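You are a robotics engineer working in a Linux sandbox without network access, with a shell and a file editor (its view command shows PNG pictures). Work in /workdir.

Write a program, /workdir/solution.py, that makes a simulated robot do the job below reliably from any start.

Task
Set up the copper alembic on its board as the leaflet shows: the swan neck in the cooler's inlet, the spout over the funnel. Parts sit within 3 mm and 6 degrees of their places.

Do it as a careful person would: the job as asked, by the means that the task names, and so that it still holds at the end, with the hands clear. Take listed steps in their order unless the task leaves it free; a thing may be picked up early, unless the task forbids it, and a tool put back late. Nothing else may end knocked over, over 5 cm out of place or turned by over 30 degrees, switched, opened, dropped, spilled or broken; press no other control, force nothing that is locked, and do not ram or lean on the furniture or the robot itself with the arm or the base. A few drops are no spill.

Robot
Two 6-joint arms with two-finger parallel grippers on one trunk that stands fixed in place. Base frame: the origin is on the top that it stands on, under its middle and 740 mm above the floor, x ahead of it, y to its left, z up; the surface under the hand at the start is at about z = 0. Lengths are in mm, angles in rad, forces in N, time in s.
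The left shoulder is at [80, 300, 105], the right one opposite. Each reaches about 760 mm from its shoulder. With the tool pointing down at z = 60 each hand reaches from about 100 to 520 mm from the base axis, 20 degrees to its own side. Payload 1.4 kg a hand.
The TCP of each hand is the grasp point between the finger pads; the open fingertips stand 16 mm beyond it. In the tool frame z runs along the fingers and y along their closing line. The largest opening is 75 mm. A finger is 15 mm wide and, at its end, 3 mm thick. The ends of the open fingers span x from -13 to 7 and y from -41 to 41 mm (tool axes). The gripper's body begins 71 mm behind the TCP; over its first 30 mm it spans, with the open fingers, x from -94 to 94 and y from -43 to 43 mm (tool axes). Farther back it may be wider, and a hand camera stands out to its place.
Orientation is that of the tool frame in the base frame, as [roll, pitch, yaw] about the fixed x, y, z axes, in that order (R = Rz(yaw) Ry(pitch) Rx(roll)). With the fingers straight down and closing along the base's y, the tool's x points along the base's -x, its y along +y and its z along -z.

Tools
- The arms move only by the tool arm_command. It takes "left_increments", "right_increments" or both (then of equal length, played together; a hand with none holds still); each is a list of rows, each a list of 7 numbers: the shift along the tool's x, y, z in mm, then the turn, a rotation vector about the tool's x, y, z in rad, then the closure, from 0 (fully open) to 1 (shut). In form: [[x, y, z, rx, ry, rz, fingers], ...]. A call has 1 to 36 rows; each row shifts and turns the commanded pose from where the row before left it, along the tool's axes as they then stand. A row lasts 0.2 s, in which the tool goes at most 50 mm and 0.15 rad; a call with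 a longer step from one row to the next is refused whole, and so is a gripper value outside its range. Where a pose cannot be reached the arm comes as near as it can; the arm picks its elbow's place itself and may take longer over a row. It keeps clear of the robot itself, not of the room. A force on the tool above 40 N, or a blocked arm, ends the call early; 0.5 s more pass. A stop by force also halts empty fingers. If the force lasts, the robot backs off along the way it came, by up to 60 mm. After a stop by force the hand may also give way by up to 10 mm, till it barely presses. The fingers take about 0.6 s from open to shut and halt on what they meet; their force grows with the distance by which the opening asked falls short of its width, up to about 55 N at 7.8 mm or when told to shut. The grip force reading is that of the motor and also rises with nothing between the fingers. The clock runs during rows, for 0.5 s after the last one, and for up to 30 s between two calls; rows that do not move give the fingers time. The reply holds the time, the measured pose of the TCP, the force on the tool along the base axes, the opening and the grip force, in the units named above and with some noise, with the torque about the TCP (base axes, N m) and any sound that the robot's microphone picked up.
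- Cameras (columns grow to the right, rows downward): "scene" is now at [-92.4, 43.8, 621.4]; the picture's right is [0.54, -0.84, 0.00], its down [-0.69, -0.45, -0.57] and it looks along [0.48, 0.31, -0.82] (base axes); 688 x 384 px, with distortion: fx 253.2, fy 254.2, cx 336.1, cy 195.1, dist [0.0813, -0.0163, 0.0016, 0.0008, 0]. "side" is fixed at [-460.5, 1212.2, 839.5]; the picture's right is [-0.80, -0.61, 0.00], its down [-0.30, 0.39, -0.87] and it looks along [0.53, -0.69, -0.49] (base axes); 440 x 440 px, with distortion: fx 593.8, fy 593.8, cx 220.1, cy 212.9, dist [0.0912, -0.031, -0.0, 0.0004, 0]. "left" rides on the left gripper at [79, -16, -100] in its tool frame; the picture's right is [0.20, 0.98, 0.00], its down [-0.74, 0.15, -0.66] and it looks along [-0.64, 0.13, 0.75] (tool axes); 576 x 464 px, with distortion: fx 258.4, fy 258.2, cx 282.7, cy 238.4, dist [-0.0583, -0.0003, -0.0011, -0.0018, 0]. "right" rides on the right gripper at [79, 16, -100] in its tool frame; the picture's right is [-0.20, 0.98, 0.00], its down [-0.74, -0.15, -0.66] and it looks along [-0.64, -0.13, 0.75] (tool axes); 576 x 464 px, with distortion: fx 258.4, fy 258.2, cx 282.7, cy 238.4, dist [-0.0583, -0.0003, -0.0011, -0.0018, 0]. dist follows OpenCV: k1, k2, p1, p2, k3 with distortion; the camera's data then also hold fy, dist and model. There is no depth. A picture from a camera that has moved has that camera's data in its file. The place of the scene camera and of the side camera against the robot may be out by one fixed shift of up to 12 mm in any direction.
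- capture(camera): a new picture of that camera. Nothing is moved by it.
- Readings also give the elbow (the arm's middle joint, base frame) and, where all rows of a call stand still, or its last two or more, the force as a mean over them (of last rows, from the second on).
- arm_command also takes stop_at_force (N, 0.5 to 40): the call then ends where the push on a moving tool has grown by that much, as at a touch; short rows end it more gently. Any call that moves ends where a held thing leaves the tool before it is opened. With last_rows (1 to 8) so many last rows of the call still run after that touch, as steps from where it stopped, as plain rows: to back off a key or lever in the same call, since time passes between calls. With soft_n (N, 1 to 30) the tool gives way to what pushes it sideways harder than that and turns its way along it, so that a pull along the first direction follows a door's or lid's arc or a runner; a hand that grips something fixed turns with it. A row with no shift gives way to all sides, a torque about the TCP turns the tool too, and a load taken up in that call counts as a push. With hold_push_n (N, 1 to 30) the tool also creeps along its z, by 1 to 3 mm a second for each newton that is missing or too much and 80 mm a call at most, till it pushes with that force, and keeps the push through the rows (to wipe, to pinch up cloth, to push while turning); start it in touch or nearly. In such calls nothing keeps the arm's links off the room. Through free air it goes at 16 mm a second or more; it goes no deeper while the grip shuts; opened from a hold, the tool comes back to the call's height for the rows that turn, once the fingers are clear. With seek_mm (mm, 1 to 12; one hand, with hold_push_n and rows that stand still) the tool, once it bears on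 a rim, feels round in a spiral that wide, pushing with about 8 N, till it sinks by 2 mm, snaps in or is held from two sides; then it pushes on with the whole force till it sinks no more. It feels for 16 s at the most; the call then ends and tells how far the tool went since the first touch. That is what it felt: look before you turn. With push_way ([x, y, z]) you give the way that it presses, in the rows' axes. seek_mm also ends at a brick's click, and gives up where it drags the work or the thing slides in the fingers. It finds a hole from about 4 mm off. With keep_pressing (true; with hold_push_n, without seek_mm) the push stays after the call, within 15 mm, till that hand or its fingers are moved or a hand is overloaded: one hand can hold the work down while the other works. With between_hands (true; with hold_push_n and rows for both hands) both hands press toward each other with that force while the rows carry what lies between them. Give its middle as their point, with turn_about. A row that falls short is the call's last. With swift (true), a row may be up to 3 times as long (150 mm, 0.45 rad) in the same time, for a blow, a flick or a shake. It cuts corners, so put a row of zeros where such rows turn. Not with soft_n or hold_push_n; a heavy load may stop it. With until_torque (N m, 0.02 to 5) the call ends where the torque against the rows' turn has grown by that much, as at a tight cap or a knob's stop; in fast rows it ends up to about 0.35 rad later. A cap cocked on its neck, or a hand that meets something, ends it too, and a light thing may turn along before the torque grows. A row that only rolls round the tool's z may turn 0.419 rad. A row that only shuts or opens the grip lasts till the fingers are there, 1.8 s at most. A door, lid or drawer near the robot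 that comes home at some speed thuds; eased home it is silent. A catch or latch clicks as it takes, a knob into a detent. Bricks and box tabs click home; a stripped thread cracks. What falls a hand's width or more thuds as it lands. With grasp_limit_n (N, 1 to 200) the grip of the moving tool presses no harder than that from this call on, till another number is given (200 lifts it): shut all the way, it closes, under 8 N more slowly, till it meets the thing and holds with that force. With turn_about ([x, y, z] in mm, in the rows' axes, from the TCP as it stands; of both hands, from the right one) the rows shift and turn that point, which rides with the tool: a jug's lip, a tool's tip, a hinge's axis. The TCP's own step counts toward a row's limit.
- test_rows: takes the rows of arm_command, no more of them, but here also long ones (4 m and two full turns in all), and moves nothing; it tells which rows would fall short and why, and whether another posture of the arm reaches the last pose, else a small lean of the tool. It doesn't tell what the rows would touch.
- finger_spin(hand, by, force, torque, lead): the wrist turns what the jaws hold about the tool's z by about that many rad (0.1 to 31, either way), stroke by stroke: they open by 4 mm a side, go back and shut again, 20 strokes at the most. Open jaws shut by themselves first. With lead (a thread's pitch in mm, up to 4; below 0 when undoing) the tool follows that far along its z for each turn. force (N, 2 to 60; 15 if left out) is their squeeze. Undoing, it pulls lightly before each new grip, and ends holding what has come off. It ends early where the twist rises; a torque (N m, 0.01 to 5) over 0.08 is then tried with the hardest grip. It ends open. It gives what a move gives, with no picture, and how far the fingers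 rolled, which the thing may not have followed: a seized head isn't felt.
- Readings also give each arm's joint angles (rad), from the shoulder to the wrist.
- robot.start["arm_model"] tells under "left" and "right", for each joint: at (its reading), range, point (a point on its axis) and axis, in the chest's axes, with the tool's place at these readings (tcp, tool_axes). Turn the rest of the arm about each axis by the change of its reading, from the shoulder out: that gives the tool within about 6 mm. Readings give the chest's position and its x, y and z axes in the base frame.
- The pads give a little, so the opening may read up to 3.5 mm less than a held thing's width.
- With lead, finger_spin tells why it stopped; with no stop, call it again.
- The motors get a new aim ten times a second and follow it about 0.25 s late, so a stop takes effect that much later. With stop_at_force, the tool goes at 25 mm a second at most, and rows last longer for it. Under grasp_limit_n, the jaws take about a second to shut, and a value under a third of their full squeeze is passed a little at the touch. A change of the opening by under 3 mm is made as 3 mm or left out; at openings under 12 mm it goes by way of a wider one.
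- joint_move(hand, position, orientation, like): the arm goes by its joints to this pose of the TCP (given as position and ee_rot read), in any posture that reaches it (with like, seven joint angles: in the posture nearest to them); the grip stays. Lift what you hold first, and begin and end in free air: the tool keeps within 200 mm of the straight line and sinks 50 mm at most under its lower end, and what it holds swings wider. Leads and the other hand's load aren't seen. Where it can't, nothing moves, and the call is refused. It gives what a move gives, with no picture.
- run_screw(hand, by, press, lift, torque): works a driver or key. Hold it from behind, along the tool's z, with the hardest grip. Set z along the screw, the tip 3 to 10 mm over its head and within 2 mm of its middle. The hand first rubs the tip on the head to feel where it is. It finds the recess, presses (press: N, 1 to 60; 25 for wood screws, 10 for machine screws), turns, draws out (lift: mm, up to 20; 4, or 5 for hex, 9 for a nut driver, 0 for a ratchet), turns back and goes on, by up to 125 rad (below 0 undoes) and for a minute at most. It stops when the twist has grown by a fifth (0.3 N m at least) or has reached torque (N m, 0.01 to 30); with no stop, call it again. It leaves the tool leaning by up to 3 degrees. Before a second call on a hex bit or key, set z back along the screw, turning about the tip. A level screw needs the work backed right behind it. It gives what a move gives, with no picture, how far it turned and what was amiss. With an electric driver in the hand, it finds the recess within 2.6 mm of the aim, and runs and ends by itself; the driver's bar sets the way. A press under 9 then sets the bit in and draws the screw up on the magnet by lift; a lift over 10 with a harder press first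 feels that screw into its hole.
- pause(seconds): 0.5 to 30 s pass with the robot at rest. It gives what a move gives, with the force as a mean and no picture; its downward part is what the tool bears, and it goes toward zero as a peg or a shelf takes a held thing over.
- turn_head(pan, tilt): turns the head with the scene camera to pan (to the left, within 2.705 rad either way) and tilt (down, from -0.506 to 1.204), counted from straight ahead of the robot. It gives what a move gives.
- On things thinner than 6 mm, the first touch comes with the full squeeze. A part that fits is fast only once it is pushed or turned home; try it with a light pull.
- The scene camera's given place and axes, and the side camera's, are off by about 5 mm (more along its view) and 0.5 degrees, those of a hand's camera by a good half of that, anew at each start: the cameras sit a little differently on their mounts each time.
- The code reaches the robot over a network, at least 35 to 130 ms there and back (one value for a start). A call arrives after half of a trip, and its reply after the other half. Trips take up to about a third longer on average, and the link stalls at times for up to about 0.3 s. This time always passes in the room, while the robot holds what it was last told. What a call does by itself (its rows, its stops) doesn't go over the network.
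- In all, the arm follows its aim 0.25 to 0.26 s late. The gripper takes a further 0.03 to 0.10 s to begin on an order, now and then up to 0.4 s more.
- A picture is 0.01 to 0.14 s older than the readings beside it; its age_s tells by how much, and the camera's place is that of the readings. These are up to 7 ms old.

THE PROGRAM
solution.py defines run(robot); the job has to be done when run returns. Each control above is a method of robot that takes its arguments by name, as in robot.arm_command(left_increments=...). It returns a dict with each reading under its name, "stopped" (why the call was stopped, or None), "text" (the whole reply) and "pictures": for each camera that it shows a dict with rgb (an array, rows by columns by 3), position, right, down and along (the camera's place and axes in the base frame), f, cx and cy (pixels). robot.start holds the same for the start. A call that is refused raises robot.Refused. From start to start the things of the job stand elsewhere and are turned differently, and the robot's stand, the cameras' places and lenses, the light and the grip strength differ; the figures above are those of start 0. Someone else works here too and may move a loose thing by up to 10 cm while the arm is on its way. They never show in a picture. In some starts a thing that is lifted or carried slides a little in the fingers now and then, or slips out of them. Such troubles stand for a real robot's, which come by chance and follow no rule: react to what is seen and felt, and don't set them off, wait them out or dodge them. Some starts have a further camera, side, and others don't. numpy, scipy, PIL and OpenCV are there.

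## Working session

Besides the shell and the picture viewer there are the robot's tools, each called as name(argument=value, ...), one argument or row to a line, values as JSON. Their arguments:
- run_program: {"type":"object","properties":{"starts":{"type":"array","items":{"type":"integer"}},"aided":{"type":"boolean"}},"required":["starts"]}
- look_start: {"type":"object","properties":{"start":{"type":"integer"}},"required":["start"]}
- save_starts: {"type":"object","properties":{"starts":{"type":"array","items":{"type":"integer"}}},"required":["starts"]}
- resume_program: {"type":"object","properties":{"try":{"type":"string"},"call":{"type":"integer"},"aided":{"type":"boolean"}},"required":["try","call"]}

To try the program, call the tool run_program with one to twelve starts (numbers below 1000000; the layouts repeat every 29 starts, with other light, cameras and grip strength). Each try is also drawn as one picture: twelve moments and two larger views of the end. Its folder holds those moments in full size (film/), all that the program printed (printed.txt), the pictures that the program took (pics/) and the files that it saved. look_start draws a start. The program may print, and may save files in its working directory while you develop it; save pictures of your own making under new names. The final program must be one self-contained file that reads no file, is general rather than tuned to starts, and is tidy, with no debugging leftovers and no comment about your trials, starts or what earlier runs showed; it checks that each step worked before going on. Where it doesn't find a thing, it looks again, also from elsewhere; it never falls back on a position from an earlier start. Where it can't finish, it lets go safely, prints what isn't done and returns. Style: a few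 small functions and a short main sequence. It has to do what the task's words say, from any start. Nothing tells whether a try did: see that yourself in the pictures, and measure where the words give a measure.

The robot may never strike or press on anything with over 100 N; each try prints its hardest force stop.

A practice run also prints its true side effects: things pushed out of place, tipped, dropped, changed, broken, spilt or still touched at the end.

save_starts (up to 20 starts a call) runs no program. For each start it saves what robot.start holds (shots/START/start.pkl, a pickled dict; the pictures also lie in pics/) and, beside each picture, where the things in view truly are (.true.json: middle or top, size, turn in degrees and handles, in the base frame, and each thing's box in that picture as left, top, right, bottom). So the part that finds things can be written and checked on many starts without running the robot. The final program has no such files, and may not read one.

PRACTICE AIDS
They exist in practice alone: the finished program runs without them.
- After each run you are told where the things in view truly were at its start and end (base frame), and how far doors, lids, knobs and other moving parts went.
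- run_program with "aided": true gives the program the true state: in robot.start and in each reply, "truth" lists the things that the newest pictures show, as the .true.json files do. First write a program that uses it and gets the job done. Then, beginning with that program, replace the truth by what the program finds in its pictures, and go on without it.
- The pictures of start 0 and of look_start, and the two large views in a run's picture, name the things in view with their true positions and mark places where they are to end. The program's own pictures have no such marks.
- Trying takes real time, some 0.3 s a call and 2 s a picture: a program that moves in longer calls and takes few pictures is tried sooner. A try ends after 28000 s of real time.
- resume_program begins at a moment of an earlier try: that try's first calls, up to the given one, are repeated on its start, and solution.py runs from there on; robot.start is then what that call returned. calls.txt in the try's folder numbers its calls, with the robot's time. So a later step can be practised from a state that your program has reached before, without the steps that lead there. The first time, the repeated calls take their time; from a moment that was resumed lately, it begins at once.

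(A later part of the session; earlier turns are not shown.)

```bash
cd /workdir; cat src/10_plan.py src/11_handle.py
```

```text
# ---------------------------------------------------------------- choosing a grasp

TILTS, ALL_TILTS, TURNS = np.radians(np.r_[-14:42:7, 42:63:3.5, 63:99:7]), np.radians(np.r_[-180:180:10]), 36
PAD = np.array([-2.5, 0, 3])


@dataclass
class Plan:
    """An arm, its grip and grasp, and the part's turn about its own axis at the goal. The goal is the seat, unless there is
    a spot: a pose on the table, or in the air if the other hand then takes the part over."""
    merit: float
    arm: Arm
    grip: Grip
    grasp: np.ndarray
    turn: float = 0.
    spot: np.ndarray = None
    then: 'Plan' = None


def seat_of(bench, thing):
    """A part's place: on its support as that stands, drawn a little toward its true place, and turned as the board is."""
    board, kind, true = bench.pose(bench.things['board']), thing.kind, np.zeros(3)
    position = apply(bench.pose(bench.things[kind.support]), kind.seat)
    while kind.support:
        true, kind = true + kind.seat, KINDS[kind.support]
    pull = (apply(board, true) - position) * (1, 1, 0)
    return pose(board[:3, :3], position + unit(pull) * min(norm(pull), .5))


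class Grasps:
    """An arm's poses in a part's frame, a row for each grip and tilt and a column for each turn about the part's axis."""

    def __init__(self, bench, arm, thing, grips, poses):
        self.bench, self.arm, self.thing, self.grips = bench, arm, thing, grips
        self.poses = spin('z', np.arange(TURNS) * 2 * np.pi / TURNS) @ np.array(poses)[:, None]
        self.free, self.steps = np.ones(self.poses.shape[:2], bool), range(0, TURNS, TURNS // (thing.kind.symmetry or TURNS))

    @classmethod
    def possible(cls, bench, arm, thing, fallen=False):
        """All grasps that the part's own shape leaves room for. Of the usual ones, a turn points straight to the seat."""
        seat, kind = seat_of(bench, thing), thing.kind
        straight = spin('z', 0 if fallen else arm.bearing(seat[:3, 3]) - heading(seat))
        ways = product(kind.grips + kind.holds, ALL_TILTS, (0, 6)) if fallen else product(kind.grips, TILTS, (0,))
        rows = [(grip, straight @ shift(0, grip.y, grip.z) @ spin('x', grip.roll) @ aim(0., tilt) @ shift(*-PAD - (0, 0, shallow)))
                for grip, tilt, shallow in ways]
        grasps = cls(bench, arm, thing, *zip(*rows))
        for grip, poses, free in zip(grasps.grips, grasps.poses, grasps.free):
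            poses = poses[:TURNS if kind.symmetry else 1]
            pads = [(x, side * grip.width / 2, z) for side in (1, -1) for x, z in ((-2.5, -4), (-2.5, 3), (1, 11), (-9, 3), (6, 3))]
            free &= thing.body.distance(apply(poses, pads)).reshape(-1, 2, 5).min(2).max(1) < 3
            for width, back in ((grip.width + 8, 0), (grip.opening, 0), (grip.opening, 14), (grip.opening, 28)):
                balls = hand_balls(arm.hand, round(width))
                free &= (thing.body.distance(apply(poses @ shift(z=-back), balls[:, :3]), 36) - balls[:, 3]).min(-1) > 1
        return grasps

    def merits(self, T, rise, standoff):
        """How good each grasp is for taking or leaving the part at pose T; 0 if it is impossible."""
        tools, obstacles, merit = T @ self.poses, self.bench.bodies(self.thing), np.zeros(self.free.shape)
        q = self.arm.tool.readings(np.array([tools, tools @ shift(z=-standoff), shift(z=rise) @ tools]))
        room = slack(q).min(0)
        for grip in set(self.grips):
            good = self.free & (room > .04) & np.array([[other is grip] for other in self.grips])
            if good.any():
                gap = self.arm.clearance(q[:, good].reshape(-1, 6), obstacles, grip.opening).reshape(3, -1)
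                gap = np.min([gap[0], gap[1] - 2, gap[2] - 2], axis=0)
                awkward = .5 * np.abs(lean(tools[good] @ spin('y', np.pi)) - .45) + .15 * norm(q[0, good, 4:] - (np.pi / 2, 0))
                merit[good] = grip.merit * (gap > 2) * np.sqrt(np.clip(gap / 22, 0, 1) * np.minimum(room[good] / .3, 1)) * np.exp(-awkward)
        for shunned in self.arm.shunned:
            merit *= 1 - .85 * np.exp(-(norm(q[0] - shunned) / .4) ** 2)
        return merit

    def turned(self, merit):
        """The merits for each turn that the part's symmetry leaves free."""
        return np.array([np.roll(merit, -step, -1) for step in self.steps])

    def pairing(self, taking, leaving, spot=None):
        """The grasp that serves best at both ends."""
        merit = np.sqrt(taking * self.turned(leaving))
        step, row, column = np.unravel_index(merit.argmax(), merit.shape)
        return Plan(merit.max(), self.arm, self.grips[row], self.poses[row, column], self.steps[step] * 2 * np.pi / TURNS, spot)

    def draw(self, merit, count):
        """Grasps drawn by lot, the better the likelier: their merits, grips and poses."""
        rows, columns = np.divmod(RANDOM.choice(merit.size, count, p=merit.ravel() / merit.sum()), TURNS)
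        return merit[rows, columns], np.array(self.grips)[rows], self.poses[rows, columns]


def spare_spots(bench, thing):
    """Poses in which a part could stand free on the table, between the other things."""
    spread = [bench.pose(other)[1, 3] for other in bench.known() if other.kind.support] + [-250, 100]
    x, y = RANDOM.uniform(140, 480, 300), RANDOM.uniform(min(spread), max(spread), 300)
    poses = np.array([shift(*spot) for spot in zip(x, y)]) @ spin('z', RANDOM.uniform(-np.pi, np.pi, 300)) @ thing.kind.stances[0]
    shadow = apply(poses, thing.body.skin) * (1, 1, 0) + (0, 0, 15)
    return list(poses[gaps(shadow, np.zeros(1), bench.bodies(thing) + TRUNK, -np.inf) > 28])


def hands_gap(arm, poses, stages, other, other_width):
    """The gap between a hand at these poses in the other's frame and that hand, over some (opening, way back) stages."""
    obstacles = [(hand_body(other.hand), np.eye(4)), (fingers(other_width), np.eye(4))]
    balls = np.vstack([hand_balls(arm.hand, round(width)) - (0, 0, back, 0) for width, back in stages])
    return gaps(apply(poses, balls[:, :3]), balls[:, 3], obstacles, -np.inf)


def meetings(giving, giving_merit, taking, taking_merit, pairs=2000, count=20000):
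    """Plans by which one hand holds a part up and the other takes it over."""
    giver, taker, things = giving.arm, taking.arm, giving.bench.bodies(giving.thing)
    (merit, grips, grasps), (next_merit, next_grips, next_grasps) = giving.draw(giving_merit, pairs), taking.draw(taking_merit, pairs)
    apart, gap = inv(grasps) @ next_grasps, np.zeros(pairs)
    for grip, next_grip in product(set(grips), set(next_grips)):
        these = (grips == grip) & (next_grips == next_grip)
        coming = [(next_grip.opening, STANDOFF), (next_grip.opening, 20), (next_grip.opening, 0), (next_grip.width, 0)]
        going = [(grip.width + PARTING, 0), (grip.width + PARTING, RETREAT)]
        gap[these] = np.minimum(hands_gap(taker, apart[these], coming, giver, grip.width),
                                hands_gap(giver, inv(apart[these]), going, taker, next_grip.width))
    if gap.max() < 4:
        return
    pair = RANDOM.choice(np.flatnonzero(gap >= 4), count)
    tools = aim(-SIDE[giver.hand] * RANDOM.uniform(0, 1.8, count), RANDOM.uniform(.1, 2, count)) @ spin('z', RANDOM.uniform(-2, 2, count))
    tools[:, :3, 3] = RANDOM.uniform((200, -150, 150), (420, 150, 360), (count, 3))
    q = giver.tool.readings(tools[:, None] @ [shift(), shift(z=-RETREAT)])
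    next_q = taker.tool.readings((tools @ apart[pair])[:, None] @ [shift(), shift(z=-20), shift(z=-STANDOFF)])
    room = np.minimum(slack(q).min(1), slack(next_q).min(1))
    merit = np.sqrt(merit * next_merit * np.clip(gap / 12, 0, 1))[pair] * (room > .1) * np.clip(room / .3, 0, 1)
    for i in np.argsort(-merit)[:min(200, np.count_nonzero(merit))]:
        grip, grasp, onward = grips[pair[i]], grasps[pair[i]], Plan(0., taker, next_grips[pair[i]], next_grasps[pair[i]])
        if (taker.clearance(next_q[i], giver.bodies(q[i, 0], grip.width), onward.grip.opening).min() > 3
                and giver.clearance(q[i], things, grip.width, (giving.thing.body, inv(grasp))).min() > MARGIN
                and taker.clearance(next_q[i], things, onward.grip.opening).min() > MARGIN):
            yield Plan(.4 * merit[i], giver, grip, grasp, 0., tools[i] @ inv(grasp), onward)


def plan_carry(bench, thing, spots=()):
    """The best way to bring a part to its seat, or else to a spot or to the other hand, from where there is a good way."""
    def rated(choices, *where):
        return [grasps.merits(*where) for grasps in choices]

    def best(choices, taking, leaving, spot=None):
        return max((grasps.pairing(*ends, spot) for grasps, *ends in zip(choices, taking, leaving)), key=lambda plan: plan.merit)

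    holder, goal = bench.holder(thing), (seat_of(bench, thing), thing.kind.depth + 7, RETREAT)
    now = later = [Grasps.possible(bench, arm, thing) for arm in bench.arms]
    if holder:
        now = [Grasps(bench, holder, thing, [holder.grip], [inv(thing.place.local())])]
    elif has_fallen(bench.pose(thing)):
        now = [Grasps.possible(bench, arm, thing, fallen=True) for arm in bench.arms]
    here, seat = [np.eye(1, TURNS)] if holder else rated(now, bench.pose(thing), thing.kind.depth + 14, STANDOFF), rated(later, *goal)
    plan = best(now, here, seat if now is later else rated(now, *goal))
    enough = (.17 if holder else .44) * (np.max(here) * np.max(seat)) ** .25
    for spot in [*spots, *spare_spots(bench, thing)[:30 if holder or now is later else 4]] if thing.kind.stances else ():
        if plan.merit >= enough:
            break
        there = rated(later, spot, 30, STANDOFF)
        first = best(now, here, there if now is later else rated(now, spot, 30, RETREAT), spot)
        first.merit = .55 * np.sqrt(first.merit * best(later, there, seat).merit)
        plan = max(plan, first, key=lambda plan: plan.merit)
    for giving, merit in zip(now, here):
        other = giving.arm is bench.arms[0]
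        onward = np.maximum(later[other].turned(seat[other]).max(0), .1 * later[other].free * np.max(seat, axis=(0, 2))[:, None])
        if plan.merit < enough / 2 and merit.any() and onward.any():
            plan = max([plan, *islice(meetings(giving, merit, later[other], onward), 1)], key=lambda plan: plan.merit)
    if not plan.merit:
        raise NoWay(f'no grasp brings the {thing.name} to its place')
    return plan
# ---------------------------------------------------------------- taking a part and setting it down

def approach(bench, thing, plan):
    """Brings the open fingers round a part, looking at it on the way."""
    arm, planned, giver = plan.arm, bench.pose(thing), bench.holder(thing)

    def tool(back):
        return bench.pose(thing) @ plan.grasp @ shift(z=-back)

    arm.set_fingers(plan.grip.opening)
    farther = arm.tool.readings(np.array([tool(STANDOFF + extra) for extra in (20, 40, 60)]))
    free = (slack(farther) > .08) & (arm.clearance(farther, bench.obstacles(arm)) > 12)
    arm.travel(arm.tool.readings(tool(STANDOFF + 20 * free.cumprod().sum())))
    bench.review(planned[:3, 3])
    arm.make_sure_of(tool(0))
    for back in (STANDOFF, 20, 0)[not free[0]:]:
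        bench.look([giver, arm] if giver else [arm], [thing])
        if norm(apply(bench.pose(thing), thing.body.middle) - apply(planned, thing.body.middle)) > 12:
            raise Trouble(f'the {thing.name} needs another grasp')
        arm.glide(tool(back), 7)
        arm.settle(tool(back), .8 + back / 20, [PAD])


def take(bench, thing, plan):
    """Grips a part and lifts it, or has the other hand let go of it."""
    arm, pad, giver = plan.arm, shift(*PAD), bench.holder(thing)
    with arm.trying(bench.pose(thing) @ plan.grasp):
        approach(bench, thing, plan)
        offset = to_twist(inv(arm.pose @ pad) @ bench.pose(thing) @ plan.grasp @ pad) * (1, 0, 1, 0, 1, 1)
        if norm(offset[:3]) > 5:
            raise Blocked('the fingers did not get there')
        arm.set_fingers(0, grasp_limit_n=thing.kind.squeeze)
        if abs(arm.width + 1 - plan.grip.width) > 4.5:
            arm.set_fingers(plan.grip.opening)
            raise Missing(thing)
    arm.load, arm.grip, thing.origin = thing, plan.grip, thing.origin if giver else bench.pose(thing)
    thing.put(bench.estimate, arm.tool, pad @ to_pose(offset) @ inv(plan.grasp @ pad), HELD, SLIDING, plan.grasp @ pad)
    if giver:
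        giver.release()
    else:
        arm.glide(shift(z=thing.kind.depth + 14) @ arm.pose, 5)
    bench.look([arm], [thing])


class Landing:
    """A held part on its way down to its seat, or to a spot on the table."""

    def __init__(self, bench, plan):
        self.bench, self.plan, self.arm, self.thing = bench, plan, plan.arm, plan.arm.load
        self.support = bench.things[self.thing.kind.support] if plan.spot is None else None
        self.depth, self.watchers = self.thing.kind.depth, [self.arm]

    def goal(self):
        return (seat_of(self.bench, self.thing) if self.support else self.plan.spot) @ spin('z', self.plan.turn)

    def tool(self, height):
        return shift(z=height) @ self.goal() @ inv(self.thing.place.local())

    def feet(self):
        return apply(self.thing.place.local(), self.thing.kind.feet)

    def offset(self):
        """How far the part's feet are to the side of their places, and how high above them."""
        error = apply(self.arm.pose, self.feet()) - apply(self.tool(0), self.feet())
        return norm(error[:, :2]).max(), error[:, 2].mean()

    def look(self):
        below = [self.bench.things['board'], self.support] if self.support else []
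        self.bench.look(self.watchers, [*dict.fromkeys(below), self.thing])

    def call_watcher(self):
        """Has the other hand's camera look on from the side, if it can get there."""
        watcher, body, T = self.bench.other(self.arm), self.thing.body, shift(z=self.depth) @ self.goal()
        lows = [skin[skin[:, 2] < self.depth + 14] for skin in (shape.skin(4) for shape in body.shapes)]
        points = apply(T, np.vstack([RANDOM.choice(low, 24) for low in lows if len(low)]))
        own_way = unit(self.arm.camera.chain(self.bench.state())[0][:3, 3] - points.mean(0))
        stops = self.arm.tool.readings(np.array([self.tool(0), self.tool(0) @ shift(z=-RETREAT)]))
        with suppress(NoWay):
            self.bench.view(watcher, points, 130 + np.ptp(points, axis=0).max() / 2, [own_way], [self.thing, self.support],
                            [(body, T)] + [part for q in stops for part in self.arm.bodies(q)])
            self.watchers.append(watcher)

    def lower(self, target):
        """Goes down to this height in short steps, and eases off if the part bears on something before."""
        height, lag = self.offset()[1], 0.
        while height > target + .4 and lag < 3.5:
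            step = min(height - target, 2.5 if height > self.depth - 3 else 5)
            self.arm.glide(shift(z=-step) @ between(self.arm.pose, self.tool(height), 2)[0], 2)
            lag, height = max(0, .9 * lag + step - height + self.offset()[1]), self.offset()[1]
        if lag >= 3.5:
            self.arm.glide(shift(z=lag - 1) @ self.arm.pose)

    def steer(self):
        """Lines the part up over its place by sight and lowers it in."""
        for attempt in range(10):
            self.look()
            side, height = self.offset()
            if height > self.depth + 8 or (height > self.depth - 2 and side > .7 + attempt / 10):
                self.arm.settle(self.tool(self.depth + 4), .4, self.feet())
            elif height > 3:
                self.lower(1.5)
            else:
                return self.arm.settle(self.tool(.6), .4, self.feet())
        raise Trouble(f'the {self.thing.name} does not go in')

    def let_go(self):
        bench, arm, thing = self.bench, self.arm, self.thing
        local = inv(bench.pose(self.support)) @ bench.pose(thing) if self.support else bench.pose(thing)
        thing.put(bench.estimate, self.support, shift(z=-min(self.offset()[1], 4)) @ local, 2 * SEATED, SEATED)
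        arm.release()


def set_down(bench, plan):
    landing = Landing(bench, plan)
    with plan.arm.trying(landing.tool(0)):
        plan.arm.travel(plan.arm.over(landing.tool(landing.depth + 7)))
        plan.arm.make_sure_of(landing.tool(0))
        if landing.support:
            landing.call_watcher()
        landing.steer()
    landing.let_go()
    landing.look()


def hand_over(bench, plan):
    thing = plan.arm.load
    plan.arm.travel(plan.arm.tool.readings(plan.spot @ plan.grasp))
    bench.look([plan.arm], [thing])
    take(bench, thing, plan.then)


def back_off(bench, arm):
    """Gets a hand out of a tight place: straight up with a load, else along its fingers."""
    load = arm.load and (arm.load.body, arm.load.place.local())
    if arm.clearance(arm.q[None], bench.obstacles(arm, arm.load), load=load) < 8:
        with suppress(Trouble):
            arm.glide(shift(z=arm.load.kind.depth + 7) @ arm.pose if load else arm.pose @ shift(z=-RETREAT), 5)
```

```bash
cd /workdir; cat src/12_task.py src/09_find.py; cat dev/watch.py dev/build.py dev/plan2.py dev/lay.py
```

```text
# ---------------------------------------------------------------- the job

SEARCH_ORDER = ('other kit', 'pot', 'helmet rest', 'glass rest', 'tripod', 'pillar', 'helmet', 'cooler', 'column', 'sieve',
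                'bottle', 'funnel', 'thermometer', 'burner')
OVER_LEAFLET, OVER_PARTS = 270., 160.


def park(bench, loaded=True):
    """Raises the hands out of the way, or only the empty ones."""
    for arm in sorted(bench.arms, key=lambda arm: arm.load is not None) * 2:
        if norm(arm.q - PARKED) > .15 and (loaded or not arm.load):
            with suppress(NoWay):
                arm.travel(PARKED)


def head_shots(bench):
    return [bench.head_shot(pan) for pan in (-.5, .5, 0)]


def add_hand_shot(bench, shots, arms, spot, reach):
    """Adds a picture of the table round a spot, from a new side, by the first free arm that can take it."""
    board, earlier = bench.things['board'], [shot.pose[:3, 3] - spot for shot in shots]
    for arm in (arm for arm in arms if not arm.load):
        with suppress(NoWay):
            bench.view(arm, spokes(90, 40) * 90 + (*spot[:2], 30), reach, [unit(way) for way in earlier if norm(way) < 500], bench.known())
            shots.append(bench.shoot(arm))
            if arm.width > OPENING - 1:
                bench.learn_mount(arm, shots[-1])
            if board.place:
                bench.sight(shots[-1], board)
            return


def add_hand_shots(bench, shots, arms, spots, reach):
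    """Adds pictures of these spots, keeping the hands above all that has yet to be found."""
    bench.floor = OVER_PARTS if all(thing.place for thing in bench.things.values() if thing.kind.facing) else OVER_LEAFLET
    try:
        for spot in spots:
            add_hand_shot(bench, shots, arms, spot, reach)
        park(bench)
    finally:
        bench.floor = 0.


def seek(bench, thing, shots, extra=6):
    """Finds a thing in the shots, and adds so many closer ones at most while they leave doubt. Tells whether it was found."""
    for attempt in range(1 + extra):
        search = Search(bench, thing, shots)
        guess = search.best()
        if guess.evidence > 60 * .75 ** attempt:
            search.accept(guess)
            return True
        if attempt < extra:
            spot = guess.T[:3, 3] if guess.fits and attempt != 3 else search.least_seen()
            add_hand_shots(bench, shots, bench.arms[::1 if spot[1] > 0 else -1], [spot], 220)
    return False


def survey(bench):
    """Raises the hands, finds the board, calibrates both arms on it, and finds everything else."""
    for arm in bench.arms:
        arm.travel(np.r_[arm.q[0], PARKED[1:]])
    park(bench)
    shots, board = head_shots(bench), bench.things['board']
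    if not seek(bench, board, shots):
        raise Missing(board)
    seek(bench, bench.things['leaflet'], shots)
    seek(bench, bench.things['other kit'], shots, 0)
    for arm in bench.arms:
        add_hand_shots(bench, shots, [arm], [bench.pose(board)[:3, 3]] * 2, 290)
    for side in (1, -1):
        add_hand_shots(bench, shots, bench.arms[::side], [(x, bench.pose(board)[1, 3] + 330 * side, 0) for x in (170, 420)], 300)
    for name in SEARCH_ORDER:
        seek(bench, bench.things[name], shots)


def seated(bench, thing):
    if not thing.place or thing.place.parent is not bench.things[thing.kind.support]:
        return False
    error = inv(seat_of(bench, thing)) @ bench.pose(thing)
    turn = wrap(heading(error), 2 * np.pi / thing.kind.symmetry) if thing.kind.symmetry else 0
    return norm(error[:3, 3]) < 2.5 and max(lean(error), abs(turn)) < .08


def recover(bench, trouble):
    """Clears the hands after something went wrong, and looks for what has moved or fallen."""
    lost = [trouble.thing] if isinstance(trouble, Missing) and not bench.holder(trouble.thing) else []
    for arm in sorted(bench.arms, key=lambda arm: arm.load is not None):
        if arm.load:
            arm.set_fingers(0)
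        if arm.load and arm.width < 3:
            lost.append(arm.load)
            arm.load.place, arm.load.dropped, arm.load = None, True, None
        back_off(bench, arm)
    park(bench, loaded=bool(lost))
    for thing in lost:
        seek(bench, thing, head_shots(bench))


def advance(bench, thing):
    """Takes a part unless it is held, and brings it to its seat, to a spare spot or into the other hand."""
    spots = []
    if not thing.place:
        raise Missing(thing)
    if not bench.holder(thing):
        bench.review(bench.pose(thing)[:3, 3])
        plan = plan_carry(bench, thing)
        spots = [] if plan.spot is None or plan.then else [plan.spot]
        take(bench, thing, plan)
    plan = plan_carry(bench, thing, spots)
    (hand_over if plan.then else set_down)(bench, plan)
    park(bench, loaded=False)


def install(bench, thing):
    """Brings a part to its seat, starting over after whatever goes wrong. A part that will not go there is put back."""
    for arm in bench.arms:
        arm.shunned.clear()
    for _ in range(14):
        try:
            advance(bench, thing)
        except Trouble as trouble:
            print(f'{thing.name}: {trouble}')
            with suppress(Blocked):
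                recover(bench, trouble)
        if seated(bench, thing):
            return
    if bench.holder(thing):
        set_down(bench, Plan(0., bench.holder(thing), None, None, spot=thing.origin))
    raise Trouble(f'the {thing.name} could not be seated')


def run(robot):
    bench = Bench(robot)
    try:
        survey(bench)
        for name in ORDER:
            install(bench, bench.things[name])
    except Trouble as trouble:
        print(f'Stopped: {trouble}.')
    with suppress(Trouble):
        park(bench)
    left = [name for name in ORDER if not seated(bench, bench.things[name])]
    print('Not in place: ' + ', '.join(left) if left else 'The alembic is set up.')
# ---------------------------------------------------------------- finding a thing by its colours and its edges

LOOSELY = np.array([3, 3, 1.5, .04, .04, .1])


def has_fallen(T):
    return lean(T) > .3


def pivot_of(body, T):
    """The frame on a body in which the doubt of its pose is given."""
    return pose(T[:3, :3].T, body.middle) if has_fallen(T) else np.eye(4)


@dataclass
class Guess:
    """A pose on the table, its doubt, what it rests on, and by how many edge points the shots speak for it.
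    Its fits are (shot's number, pose in that camera's frame) pairs, best first."""
    T: np.ndarray
    doubt: np.ndarray
    parent: Thing = None
    evidence: float = 0.
    fits: tuple = ()


class Search:
    """The search for one thing in some shots."""

    def __init__(self, bench, thing, shots):
        self.bench, self.thing, self.kind, self.shots = bench, thing, thing.kind, shots
        self.rest = bench.things[self.kind.home[0]] if self.kind.home else None
        self.hiding = [bench.hiding(shot, thing) for shot in shots]
        self.board = bench.things['board']
        grounds = [self.board] if thing.dropped else []
        self.colours = [Colours(shot, bench.hiding(shot, thing, self.rest, *grounds),
                                [(ground.body, inv(shot.pose) @ bench.pose(ground)) for ground in grounds]) for shot in shots]
        self.layers = {}

    def layer(self, height):
        """How much the shots show each of the thing's tones over each cell of the table, at this height."""
        if height in self.layers:
            return self.layers[height]
        tones = {tone for _, tones in probes(self.thing.body) for tone in tones}
        totals, count = np.zeros((len(tones), *FIELD.shape[:2]), 'f4'), 0
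        for shot, colours in zip(self.shots, self.colours):
            cells = apply(inv(shot.pose), FIELD[::4, ::4] + (1.5 * CELL, 1.5 * CELL, height))
            pixels, weight = [cv2.resize(grid.astype('f4'), FIELD.shape[1::-1]) for grid in (shot.picture.project(cells), norm(cells) ** -2)]
            images = [np.float32(1 - .7 * colours.covered), *map(colours.image, tones)]
            shown, *values = [cv2.remap(image, pixels, None, cv2.INTER_LINEAR) for image in images]
            totals, count = totals + np.array(values) * weight * shown, count + weight * shown
        return self.layers.setdefault(height, dict(zip(tones, np.float32((totals + 3e-8) / (count + 1e-7)))))

    def by_colour(self, stances, on_board):
        """Poses in these stances, on or anywhere round the board, at which the shots show the thing's colours, best first."""
        def share(stance, points, tones):
            cells = np.round(apply(stance, points) / (CELL, CELL, 8)).astype(int)
            return sum(np.roll(self.layer(8 * z)[tone], (-x, -y), (0, 1)) for (x, y, z), tone in zip(cells, tones)) / len(cells)

        best, which, stances = np.zeros(FIELD.shape[:2], 'f4'), np.zeros(FIELD.shape[:2], int), shift(z=BOARD_TOP * on_board) @ stances
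        for i, stance in enumerate(stances):
            own, filled, around = [share(stance, *probe) for probe in probes(self.thing.body)]
            score = (own + .1 * filled) * filled ** 2 * around
            best, which = np.maximum(best, score), np.where(score > best, i, which)
        if self.board.place:
            board = self.bench.pose(self.board)
            best *= self.board.body.distance(apply(inv(board), FIELD + (0, 0, 4))) < 0 if on_board else np.abs(FIELD[..., 1] - board[1, 3]) < self.kind.stray
        peaks = np.argwhere((best == cv2.dilate(best, np.ones((7, 7)))) & (best > .005))
        return [shift(*FIELD[x, y]) @ stances[which[x, y]] for x, y in sorted(peaks, key=lambda peak: -best[tuple(peak)])]

    def has_room(self, T):
        carried = [other for other in self.bench.known() if other.place.parent is self.thing]
        points = apply(T, probes(self.thing.body)[0][0])
        taken = gaps(points[:, None], np.zeros(1), self.bench.bodies(self.thing, self.rest, *carried) + TRUNK, -np.inf) < -2
        return (taken | (points[:, 0] < FIELD[0, 0, 0]) | (points[:, 0] > FIELD[-1, 0, 0])).mean() < .1

    def likely(self):
        """Guesses at the places where the thing was, where it is kept, and where it may have dropped in."""
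        bench, thing = self.bench, self.thing
        found = [Guess(bench.pose(thing), 3 * thing.wander, thing.place.parent)] if thing.place else []
        if self.rest and self.rest.place:
            homes = bench.pose(self.rest) @ spin('z', np.array([0, np.pi])) @ self.kind.home[1]
            found += [Guess(T, LOOSELY, self.rest) for T in homes if self.has_room(T)]
        if thing.dropped:
            found.append(Guess(seat_of(bench, thing), LOOSELY, bench.things[self.kind.support]))
        return found

    def guesses(self):
        kind, reach, found = self.kind, min(20, 3 + self.thing.body.radius / 8), self.likely()
        stances = kind.stances + (kind.fallen if self.thing.dropped else ())
        for stance, on_board in product(stances, range(1 + self.thing.dropped)):
            if kind.facing:
                turns = spin('z', np.linspace(-.16, .16, 5))
            elif has_fallen(stance) and lean(stance) < 3.1:
                turns = spin('z', np.arange(24) * np.pi / 12)
            else:
                turns = kind.turns(int(np.clip(kind.body.radius, 36, 72)) // max(kind.symmetry, 1))
            doubt = np.r_[reach, reach, (4, .05, .05) if lean(stance) else STANDING[2:5], .04 if kind.facing else .12]
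            spots = filter(self.has_room, self.by_colour(turns @ stance, on_board))
            found += [Guess(T, doubt) for T in islice(spots, max(2, (6 if kind.support else 10) // len(stances)))]
        return found

    def fit(self, i, guess):
        """The evidence of one shot for a guess, and the pose that it shows."""
        shot, body = self.shots[i], self.thing.body
        camera, slope = shot.camera.chain(shot.moment.state)
        slope, swing = adjoint(inv(camera)) @ slope, adjoint(inv(camera) @ guess.T @ pivot_of(body, guess.T)) * guess.doubt
        covariance = 2 * slope @ self.bench.estimate.covariance @ slope.T + swing @ swing.T
        match = track(shot.picture, body, inv(camera) @ guess.T, covariance, self.hiding[i])
        return match.count * (match.quality * min(1, 2.5 * self.colours[i].share(body, match.T)) - .3), i, match.T

    def weigh(self, guess):
        """The guess with the evidence of the shots that show most of it, moved to where the best of them shows it."""
        def size(i):
            points = apply(inv(self.shots[i].pose) @ guess.T, self.thing.body.skin[::7])
            columns, rows = self.shots[i].picture.project(points[self.shots[i].picture.shows(points)]).astype(int).T
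            return (~self.colours[i].covered[rows, columns]).sum() / norm(points.mean(0))

        chosen = sorted(range(len(self.shots)), key=size, reverse=True)[:4]
        fits = sorted((self.fit(i, guess) for i in chosen), key=lambda fit: -fit[0])
        moved = to_twist(inv(guess.T) @ self.shots[fits[0][1]].pose @ fits[0][2]) * (guess.doubt > .01)
        return Guess(guess.T @ to_pose(moved), guess.doubt, guess.parent, sum(fit[0] for fit in fits), [fit[1:] for fit in fits if fit[0] > 0])

    def truly_turned(self, guess):
        """The guess in the turn that the shape's details bear out, and no surer than that turn is."""
        def evidence(turn, i, seen):
            T = seen @ spin('z', heading(inv(self.shots[i].pose @ seen) @ guess.T)) @ turn
            return detail_evidence(self.shots[i].picture, self.thing.body, T, self.hiding[i])

        count, turns = self.kind.twins, self.kind.turns(self.kind.twins)
        scores = np.array([sum(evidence(turn, *fit) for fit in guess.fits) for turn in turns])
        rival = scores[np.abs(wrap(np.arange(count) - scores.argmax(), count)) > 4 * (count > 8)].max()
        return replace(guess, T=guess.T @ turns[scores.argmax()], evidence=min(guess.evidence, 5 * (scores.max() - rival)))

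    def best(self):
        guess = max(map(self.weigh, self.guesses()), key=lambda guess: guess.evidence, default=Guess(None, None))
        return self.truly_turned(guess) if self.kind.twins > 1 and guess.fits else guess

    def least_seen(self):
        """The free spot round the board that the shots show worst."""
        middle = self.bench.pose(self.board)[1, 3] if self.board.place else 0
        spots = RANDOM.uniform((40, middle - 450, 25), (520, middle + 450, 25), (400, 3))
        spots, seen = spots[gaps(spots[:, None], np.zeros(1), self.bench.bodies() + TRUNK, -np.inf) > 22], 0
        for shot, hiding in zip(self.shots, self.hiding):
            points = apply(inv(shot.pose), spots)
            seen += shot.picture.shows(points) * unhidden(points, hiding, 10) / norm(points) ** 2
        return spots[seen.argmin()]

    def accept(self, guess):
        bench, thing, T = self.bench, self.thing, guess.T
        thing.put(bench.estimate, guess.parent, inv(bench.pose(guess.parent)) @ T if guess.parent else T,
                  np.r_[guess.doubt[:5], .06], STANDING if guess.doubt[2] < .1 else SEATED, pivot_of(thing.body, T))
        for shot in (self.shots[i] for i, _ in guess.fits):
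            shot.moment.sightings = [sighting for sighting in shot.moment.sightings if sighting[1] is not thing]
            shot.moment.state.update({other: other.place for other in (thing, guess.parent) if other})
            bench.sight(shot, thing)
# dev-only helpers
import pickle,time
np.set_printoptions(suppress=True,linewidth=200,precision=1)
TRUE={'still board':'board','spirit burner':'burner','burner tripod':'tripod','copper pot':'pot','herb sieve':'sieve','herb column':'column','cooler pillar':'pillar','receiver bottle':'bottle','small funnel':'funnel','coil cooler':'cooler','swan neck helmet':'helmet','still thermometer':'thermometer','leaflet':'leaflet','helmet rest':'helmet rest','glass rest':'glass rest'}
MIDDLE={'cooler':(0,-15.8,50),'helmet':(60,0,26.5)}
def true_poses(truth):
    out={}
    for t in truth or ():
        n=TRUE.get(t['name'])
        if t['name']=='stepped side' and t['tilt']==0: out['other kit']=shift(430,t['centre'][1])
        if n is None or n in out: continue
        if n=='leaflet' and t['centre'][1]>560: continue
        m=MIDDLE.get(n,(0,0,t['size'][2]/2))
        T=shift(*t['centre'])@spin('z',np.radians(t['yaw']))@spin('y',-np.radians(t['tilt'])*(n=='helmet'))@shift(*-np.array(m,float))
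        if t['tilt']==0: T[2,3]=t['foot_top_z'][0]+13*(n=='helmet')
        out[n]=T@spin('z',np.pi/2) if n=='leaflet' else T
    return out
class Spy:
    """wraps the robot; logs pictures and keeps the newest truth"""
    def __init__(s,robot): s.r=robot; s.start=robot.start; s.Refused=robot.Refused; s.log=[]; s.last=dict(robot.start); s.truth=true_poses(robot.start.get('truth')); s.tag=''; s.calls=0
    def __getattr__(s,name):
        def call(**k):
            r=getattr(s.r,name)(**k); s.calls+=1
            if r.get('truth'): s.truth.update(true_poses(r['truth']))
            if name=='capture': s.log.append((s.tag,k['camera'],{a:b for a,b in {**s.last,**r}.items() if a not in('text','arm_model')}))
            elif name!='test_rows':
                s.last=r;odd=[l for l in r['text'].split('\n') if not l.startswith(('clock','left_','right_','chest','head','truth','left joints','right joints'))]
                if odd and any(odd): print('   [%d %s]'%(s.calls,s.tag),' | '.join(odd)[:260])
            return r
        return call
    def save(s): pickle.dump((s.start,s.log),open('log.pkl','wb'))

import traceback
def show(T): return to_twist(T)*(1,1,1,57.3,57.3,57.3)
TRACE=[]
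def note(*a): TRACE.append(' '.join(map(str,a)))
def hook(owner,name,before=None,after=None):
    f=owner[name] if isinstance(owner,dict) else getattr(owner,name)
    def g(*a,**k):
        if before: before(*a)
        r=f(*a,**k)
        if after: after(r,*a)
        return r
    owner.__setitem__(name,g) if isinstance(owner,dict) else setattr(owner,name,g)
_run=run
def run(robot):
    spy=Spy(robot);G=globals();t0=time.time();spy.tag='survey'
    def tag(s): spy.tag=s;note('--',s,'call',spy.calls,'pic',len(spy.log))
    hook(G,'take',lambda b,t,p:(tag('take '+t.name),note('   plan',p.arm.hand,'merit %.2f tilt %.0f'%(p.merit,np.degrees(lean(p.grasp@spin('y',np.pi)))),p.grip,p.spot is not None)))
    hook(G,'set_down',lambda b,p:(tag('put '+p.arm.load.name),note('   plan merit %.2f'%p.merit,p.spot is not None)))
    hook(G,'recover',lambda b,t:tag('recover %s'%t))
    hook(G,'seek',lambda b,t,*a:tag('seek '+t.name))
    hook(G,'hand_over',lambda b,p:(tag('handover '+p.arm.load.name),note('   plan merit %.2f'%p.merit,p.spot[:3,3])))
    hook(Bench,'loosen',lambda b,shot,t,slip,turn=None:(slip>1 or turn is not None) and note('      loosen',t.name,slip,'' if turn is None else 'turn %.0f'%np.degrees(heading(turn)),'pic',len(spy.log)))
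    hook(Search,'best',None,lambda g,s:note('   guess %.0f'%g.evidence,None if g.T is None else show(g.T)[[0,1,2,5]],'on',g.parent and g.parent.name))
    hook(Landing,'look',None,lambda r,s:s.arm.load and note('   side %.2f height %.2f'%s.offset(),len(s.watchers)))
    hook(Landing,'let_go',lambda s:note('   release side %.2f height %.2f'%s.offset(),'force',s.bench.readings[s.arm.hand+'_wrist_force']))
    def matched(r,b,shot,t,slip=1):
        if r[0].count>20 and (r[0].quality<.42 or slip>1): note('      weak',t.name,'%d %.2f'%(r[0].count,r[0].quality),'slip',slip,'pic',len(spy.log))
    hook(Bench,'match',None,matched)
    def done(r,b,t):
        tr=spy.truth;note('   DONE',t.name,'est',show(inv(seat_of(b,t))@b.pose(t))[:5],'true',(inv(tr['board'])@tr[t.name])[:3,3] if t.name in tr and 'board' in tr else '','%.0fs'%(time.time()-t0),'unknowns',b.estimate.used)
    hook(G,'install',None,done)
    try: _run(spy)
    except Exception: print(traceback.format_exc()[-900:])
    finally:
        print('calls',spy.calls,'pics',len(spy.log),'%.0fs'%(time.time()-t0));open('trace.txt','w').write('\n'.join(TRACE)+'\n');spy.save()
"""python dev/build.py [extra.py]: joins src/*.py into dev/sol.py; solution.py = that (+ extra dev file)."""
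import sys,glob
text='\n\n'.join(open(f).read().rstrip('\n')+'\n' for f in sorted(glob.glob('/workdir/src/[0-9]*.py')))
open('/workdir/dev/sol.py','w').write(text)
if len(sys.argv)>1 and sys.argv[1]!='-':
    open('/workdir/solution.py','w').write(text+''.join('\n\n'+open(f).read() for f in sys.argv[1:] if f!='final'))
"""offline: follows the planner from stage to stage"""
import sys; sys.path.insert(0,'/workdir/dev')
from lay import *
def tilt(g): return round(np.degrees(np.arccos(-g[2,2])))
def follow(b,t):
    out=[];t0=time.time()
    def grab(p): p.arm.load=t;p.arm.grip=p.grip;t.put(b.estimate,p.arm.tool,inv(p.grasp),HELD,SLIDING);out.append('%s(z%g t%d m%.2f)'%(p.arm.hand[0],p.grip.z,tilt(p.grasp),p.merit))
    try:
        for k in range(5):
            spots=[]
            if not b.holder(t): p=plan_carry(b,t);grab(p);spots=[] if p.spot is None or p.then else [p.spot]
            p=plan_carry(b,t,spots);p.arm.load=None
            if p.then: out.append('air%.2f'%p.merit);grab(p.then)
            elif p.spot is not None: out.append('spot%.2f'%p.merit);t.put(b.estimate,None,p.spot@spin('z',p.turn),STANDING,STANDING)
            else: out.append('SEAT%.2f'%p.merit);break
    except Trouble as e: out.append('!!FAIL')
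    for a in b.arms: a.load=None
    return ' '.join(out)+' %.0fs'%(time.time()-t0)
if sys.argv[1]=='fallen':
    R=np.random.default_rng(int(sys.argv[2]))
    for n in sys.argv[3:] or ORDER:
        for st in KINDS[n].fallen:
            s=int(R.integers(29));b=layout(s,n);t=b.things[n];A,B=b.pose(t)[:2,3],seat_of(b,t)[:2,3]
            for _ in range(200):
                T=shift(*(A+(B-A)*R.uniform()+R.normal(size=2)*50))@spin('z',R.uniform(0,6.3))@st
                if gaps(apply(T,t.body.skin)[None],np.zeros(1),b.bodies(t)+TRUNK,-99)[0]>8: break
            t.put(b.estimate,None,T,STANDING,STANDING);print(n,round(np.degrees(lean(st))),'L',s,T[:2,3].round(),follow(b,t),flush=True)
else:
    for s in map(int,sys.argv[1].split(',')):
        for n in sys.argv[2:] or ORDER: b=layout(s,n);print(s,n,follow(b,b.things[n]),flush=True)
import sys; sys.path.insert(0,'/workdir/dev')
from rep import *
tr=pickle.load(open('/workdir/truth.pkl','rb'))
def layout(s,upto=None):
    st=pickle.load(open(f'/workdir/shots/{s}/start.pkl','rb'));b=Bench(Fake(st))
    for a in b.arms:
        T=links(a.hand,PARKED)[5];b.readings[a.hand+'_position']=T[:3,3];b.readings[a.hand+'_ee_rot']=Rotation.from_matrix(T[:3,:3]).as_euler('xyz')
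    P=true_poses([d[s] for d in tr.values() if s in d]);y=P['board'][1,3]
    P.setdefault('leaflet',shift(590,y+20));P.setdefault('other kit',shift(430,round((y+500)/50)*50+15))
    d=P['thermometer'][:3,3]-P['funnel'][:3,3];P.setdefault('glass rest',shift(*(P['funnel'][:2,3]+d[:2]/2))@spin('z',np.arctan2(d[1],d[0])))
    P.setdefault('helmet rest',shift(*P['pillar'][:2,3])@spin('z',heading(P['pillar']))@shift(-55))
    for n,T in P.items(): b.things[n].put(b.estimate,None,T,STANDING,STANDING)
    for n in ORDER[:ORDER.index(upto)] if upto else (): t=b.things[n];t.put(b.estimate,None,seat_of(b,t),STANDING,STANDING)
    return b
```

```bash
cd /workdir; ls runs/023_start95; grep -n "thermometer" runs/023_start95/trace.txt | head -40; grep -v "^$" runs/023_start95/printed.txt | cut -c1-260 | head -40
```

```text
calls.txt
film
film.png
log.pkl
pics
printed.txt
solution.py
trace.txt
31:-- seek thermometer call 29 pic 11
345:-- take thermometer call 1069 pic 251
347:-- handover thermometer call 1089 pic 256
349:-- take thermometer call 1093 pic 257
351:-- put thermometer call 1117 pic 265
354:-- put thermometer call 1123 pic 265
369:-- recover the thermometer does not go in call 1147 pic 275
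370:-- put thermometer call 1153 pic 275
387:-- handover thermometer call 1185 pic 284
389:      weak thermometer 203 0.31 slip 1 pic 285
390:      weak thermometer 163 0.35 slip 5 pic 285
391:      weak thermometer 168 0.37 slip 5 pic 285
392:      weak thermometer 167 0.37 slip 5 pic 285
393:      loosen thermometer 5  pic 285
394:-- take thermometer call 1187 pic 285
406:-- handover thermometer call 1203 pic 290
408:      weak thermometer 158 0.61 slip 5 pic 291
409:-- take thermometer call 1205 pic 291
412:-- put thermometer call 1226 pic 299
432:-- put thermometer call 1257 pic 310
447:-- put thermometer call 1277 pic 317
464:-- put thermometer call 1307 pic 326
482:-- put thermometer call 1341 pic 337
497:-- put thermometer call 1364 pic 345
513:-- put thermometer call 1387 pic 353
544:-- recover the thermometer does not go in call 1438 pic 373
545:-- put thermometer call 1441 pic 373
561:-- put thermometer call 1468 pic 382
   [42 take burner] every row is in reach
   [54 put burner] every row is in reach
   [82 take tripod] every row is in reach
   [98 put tripod] every row is in reach
   [145 take pot] every row is in reach
pot: the pot is not seen
   [162 take pot] every row is in reach
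   [177 put pot] every row is in reach
   [213 take sieve] every row is in reach
   [224 put sieve] every row is in reach
   [263 take column] every row is in reach
   [281 put column] every row is in reach
   [328 take pillar] every row is in reach
   [349 put pillar] every row is in reach
   [412 take bottle] every row is in reach
   [426 put bottle] every row is in reach
   [466 take funnel] every row is in reach
   [483 put funnel] every row is in reach
   [521 take cooler] every row is in reach
   [535 put cooler] every row is in reach
   [576 take cooler] every row is in reach
   [593 put cooler] every row is in reach
   [646 take helmet] every row is in reach
   [667 put helmet] every row is in reach
   [706 take helmet] every row is in reach
   [719 put helmet] every row is in reach
   [775 take helmet] every row is in reach
   [787 put helmet] every row is in reach
helmet: the helmet does not go in
   [855 put helmet] every row is in reach
   [898 take helmet] every row is in reach
   [911 put helmet] every row is in reach
   [955 take helmet] every row is in reach
   [970 put helmet] every row is in reach
   [1027 take helmet] every row is in reach
   [1042 put helmet] every row is in reach
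   [1075 take thermometer] every row is in reach
   [1098 take thermometer] every row is in reach
   [1119 put thermometer] left hand out of reach, approached as far as the arm can: row 12 (row 12: the arm would meet the other arm; short by 5.0 mm and 0.017 rad)
   [1120 put thermometer] left hand out of reach, approached as far as the arm can: row 1 (row 1: the arm would meet the other arm; short by 4.0 mm and 0.017 rad)
```

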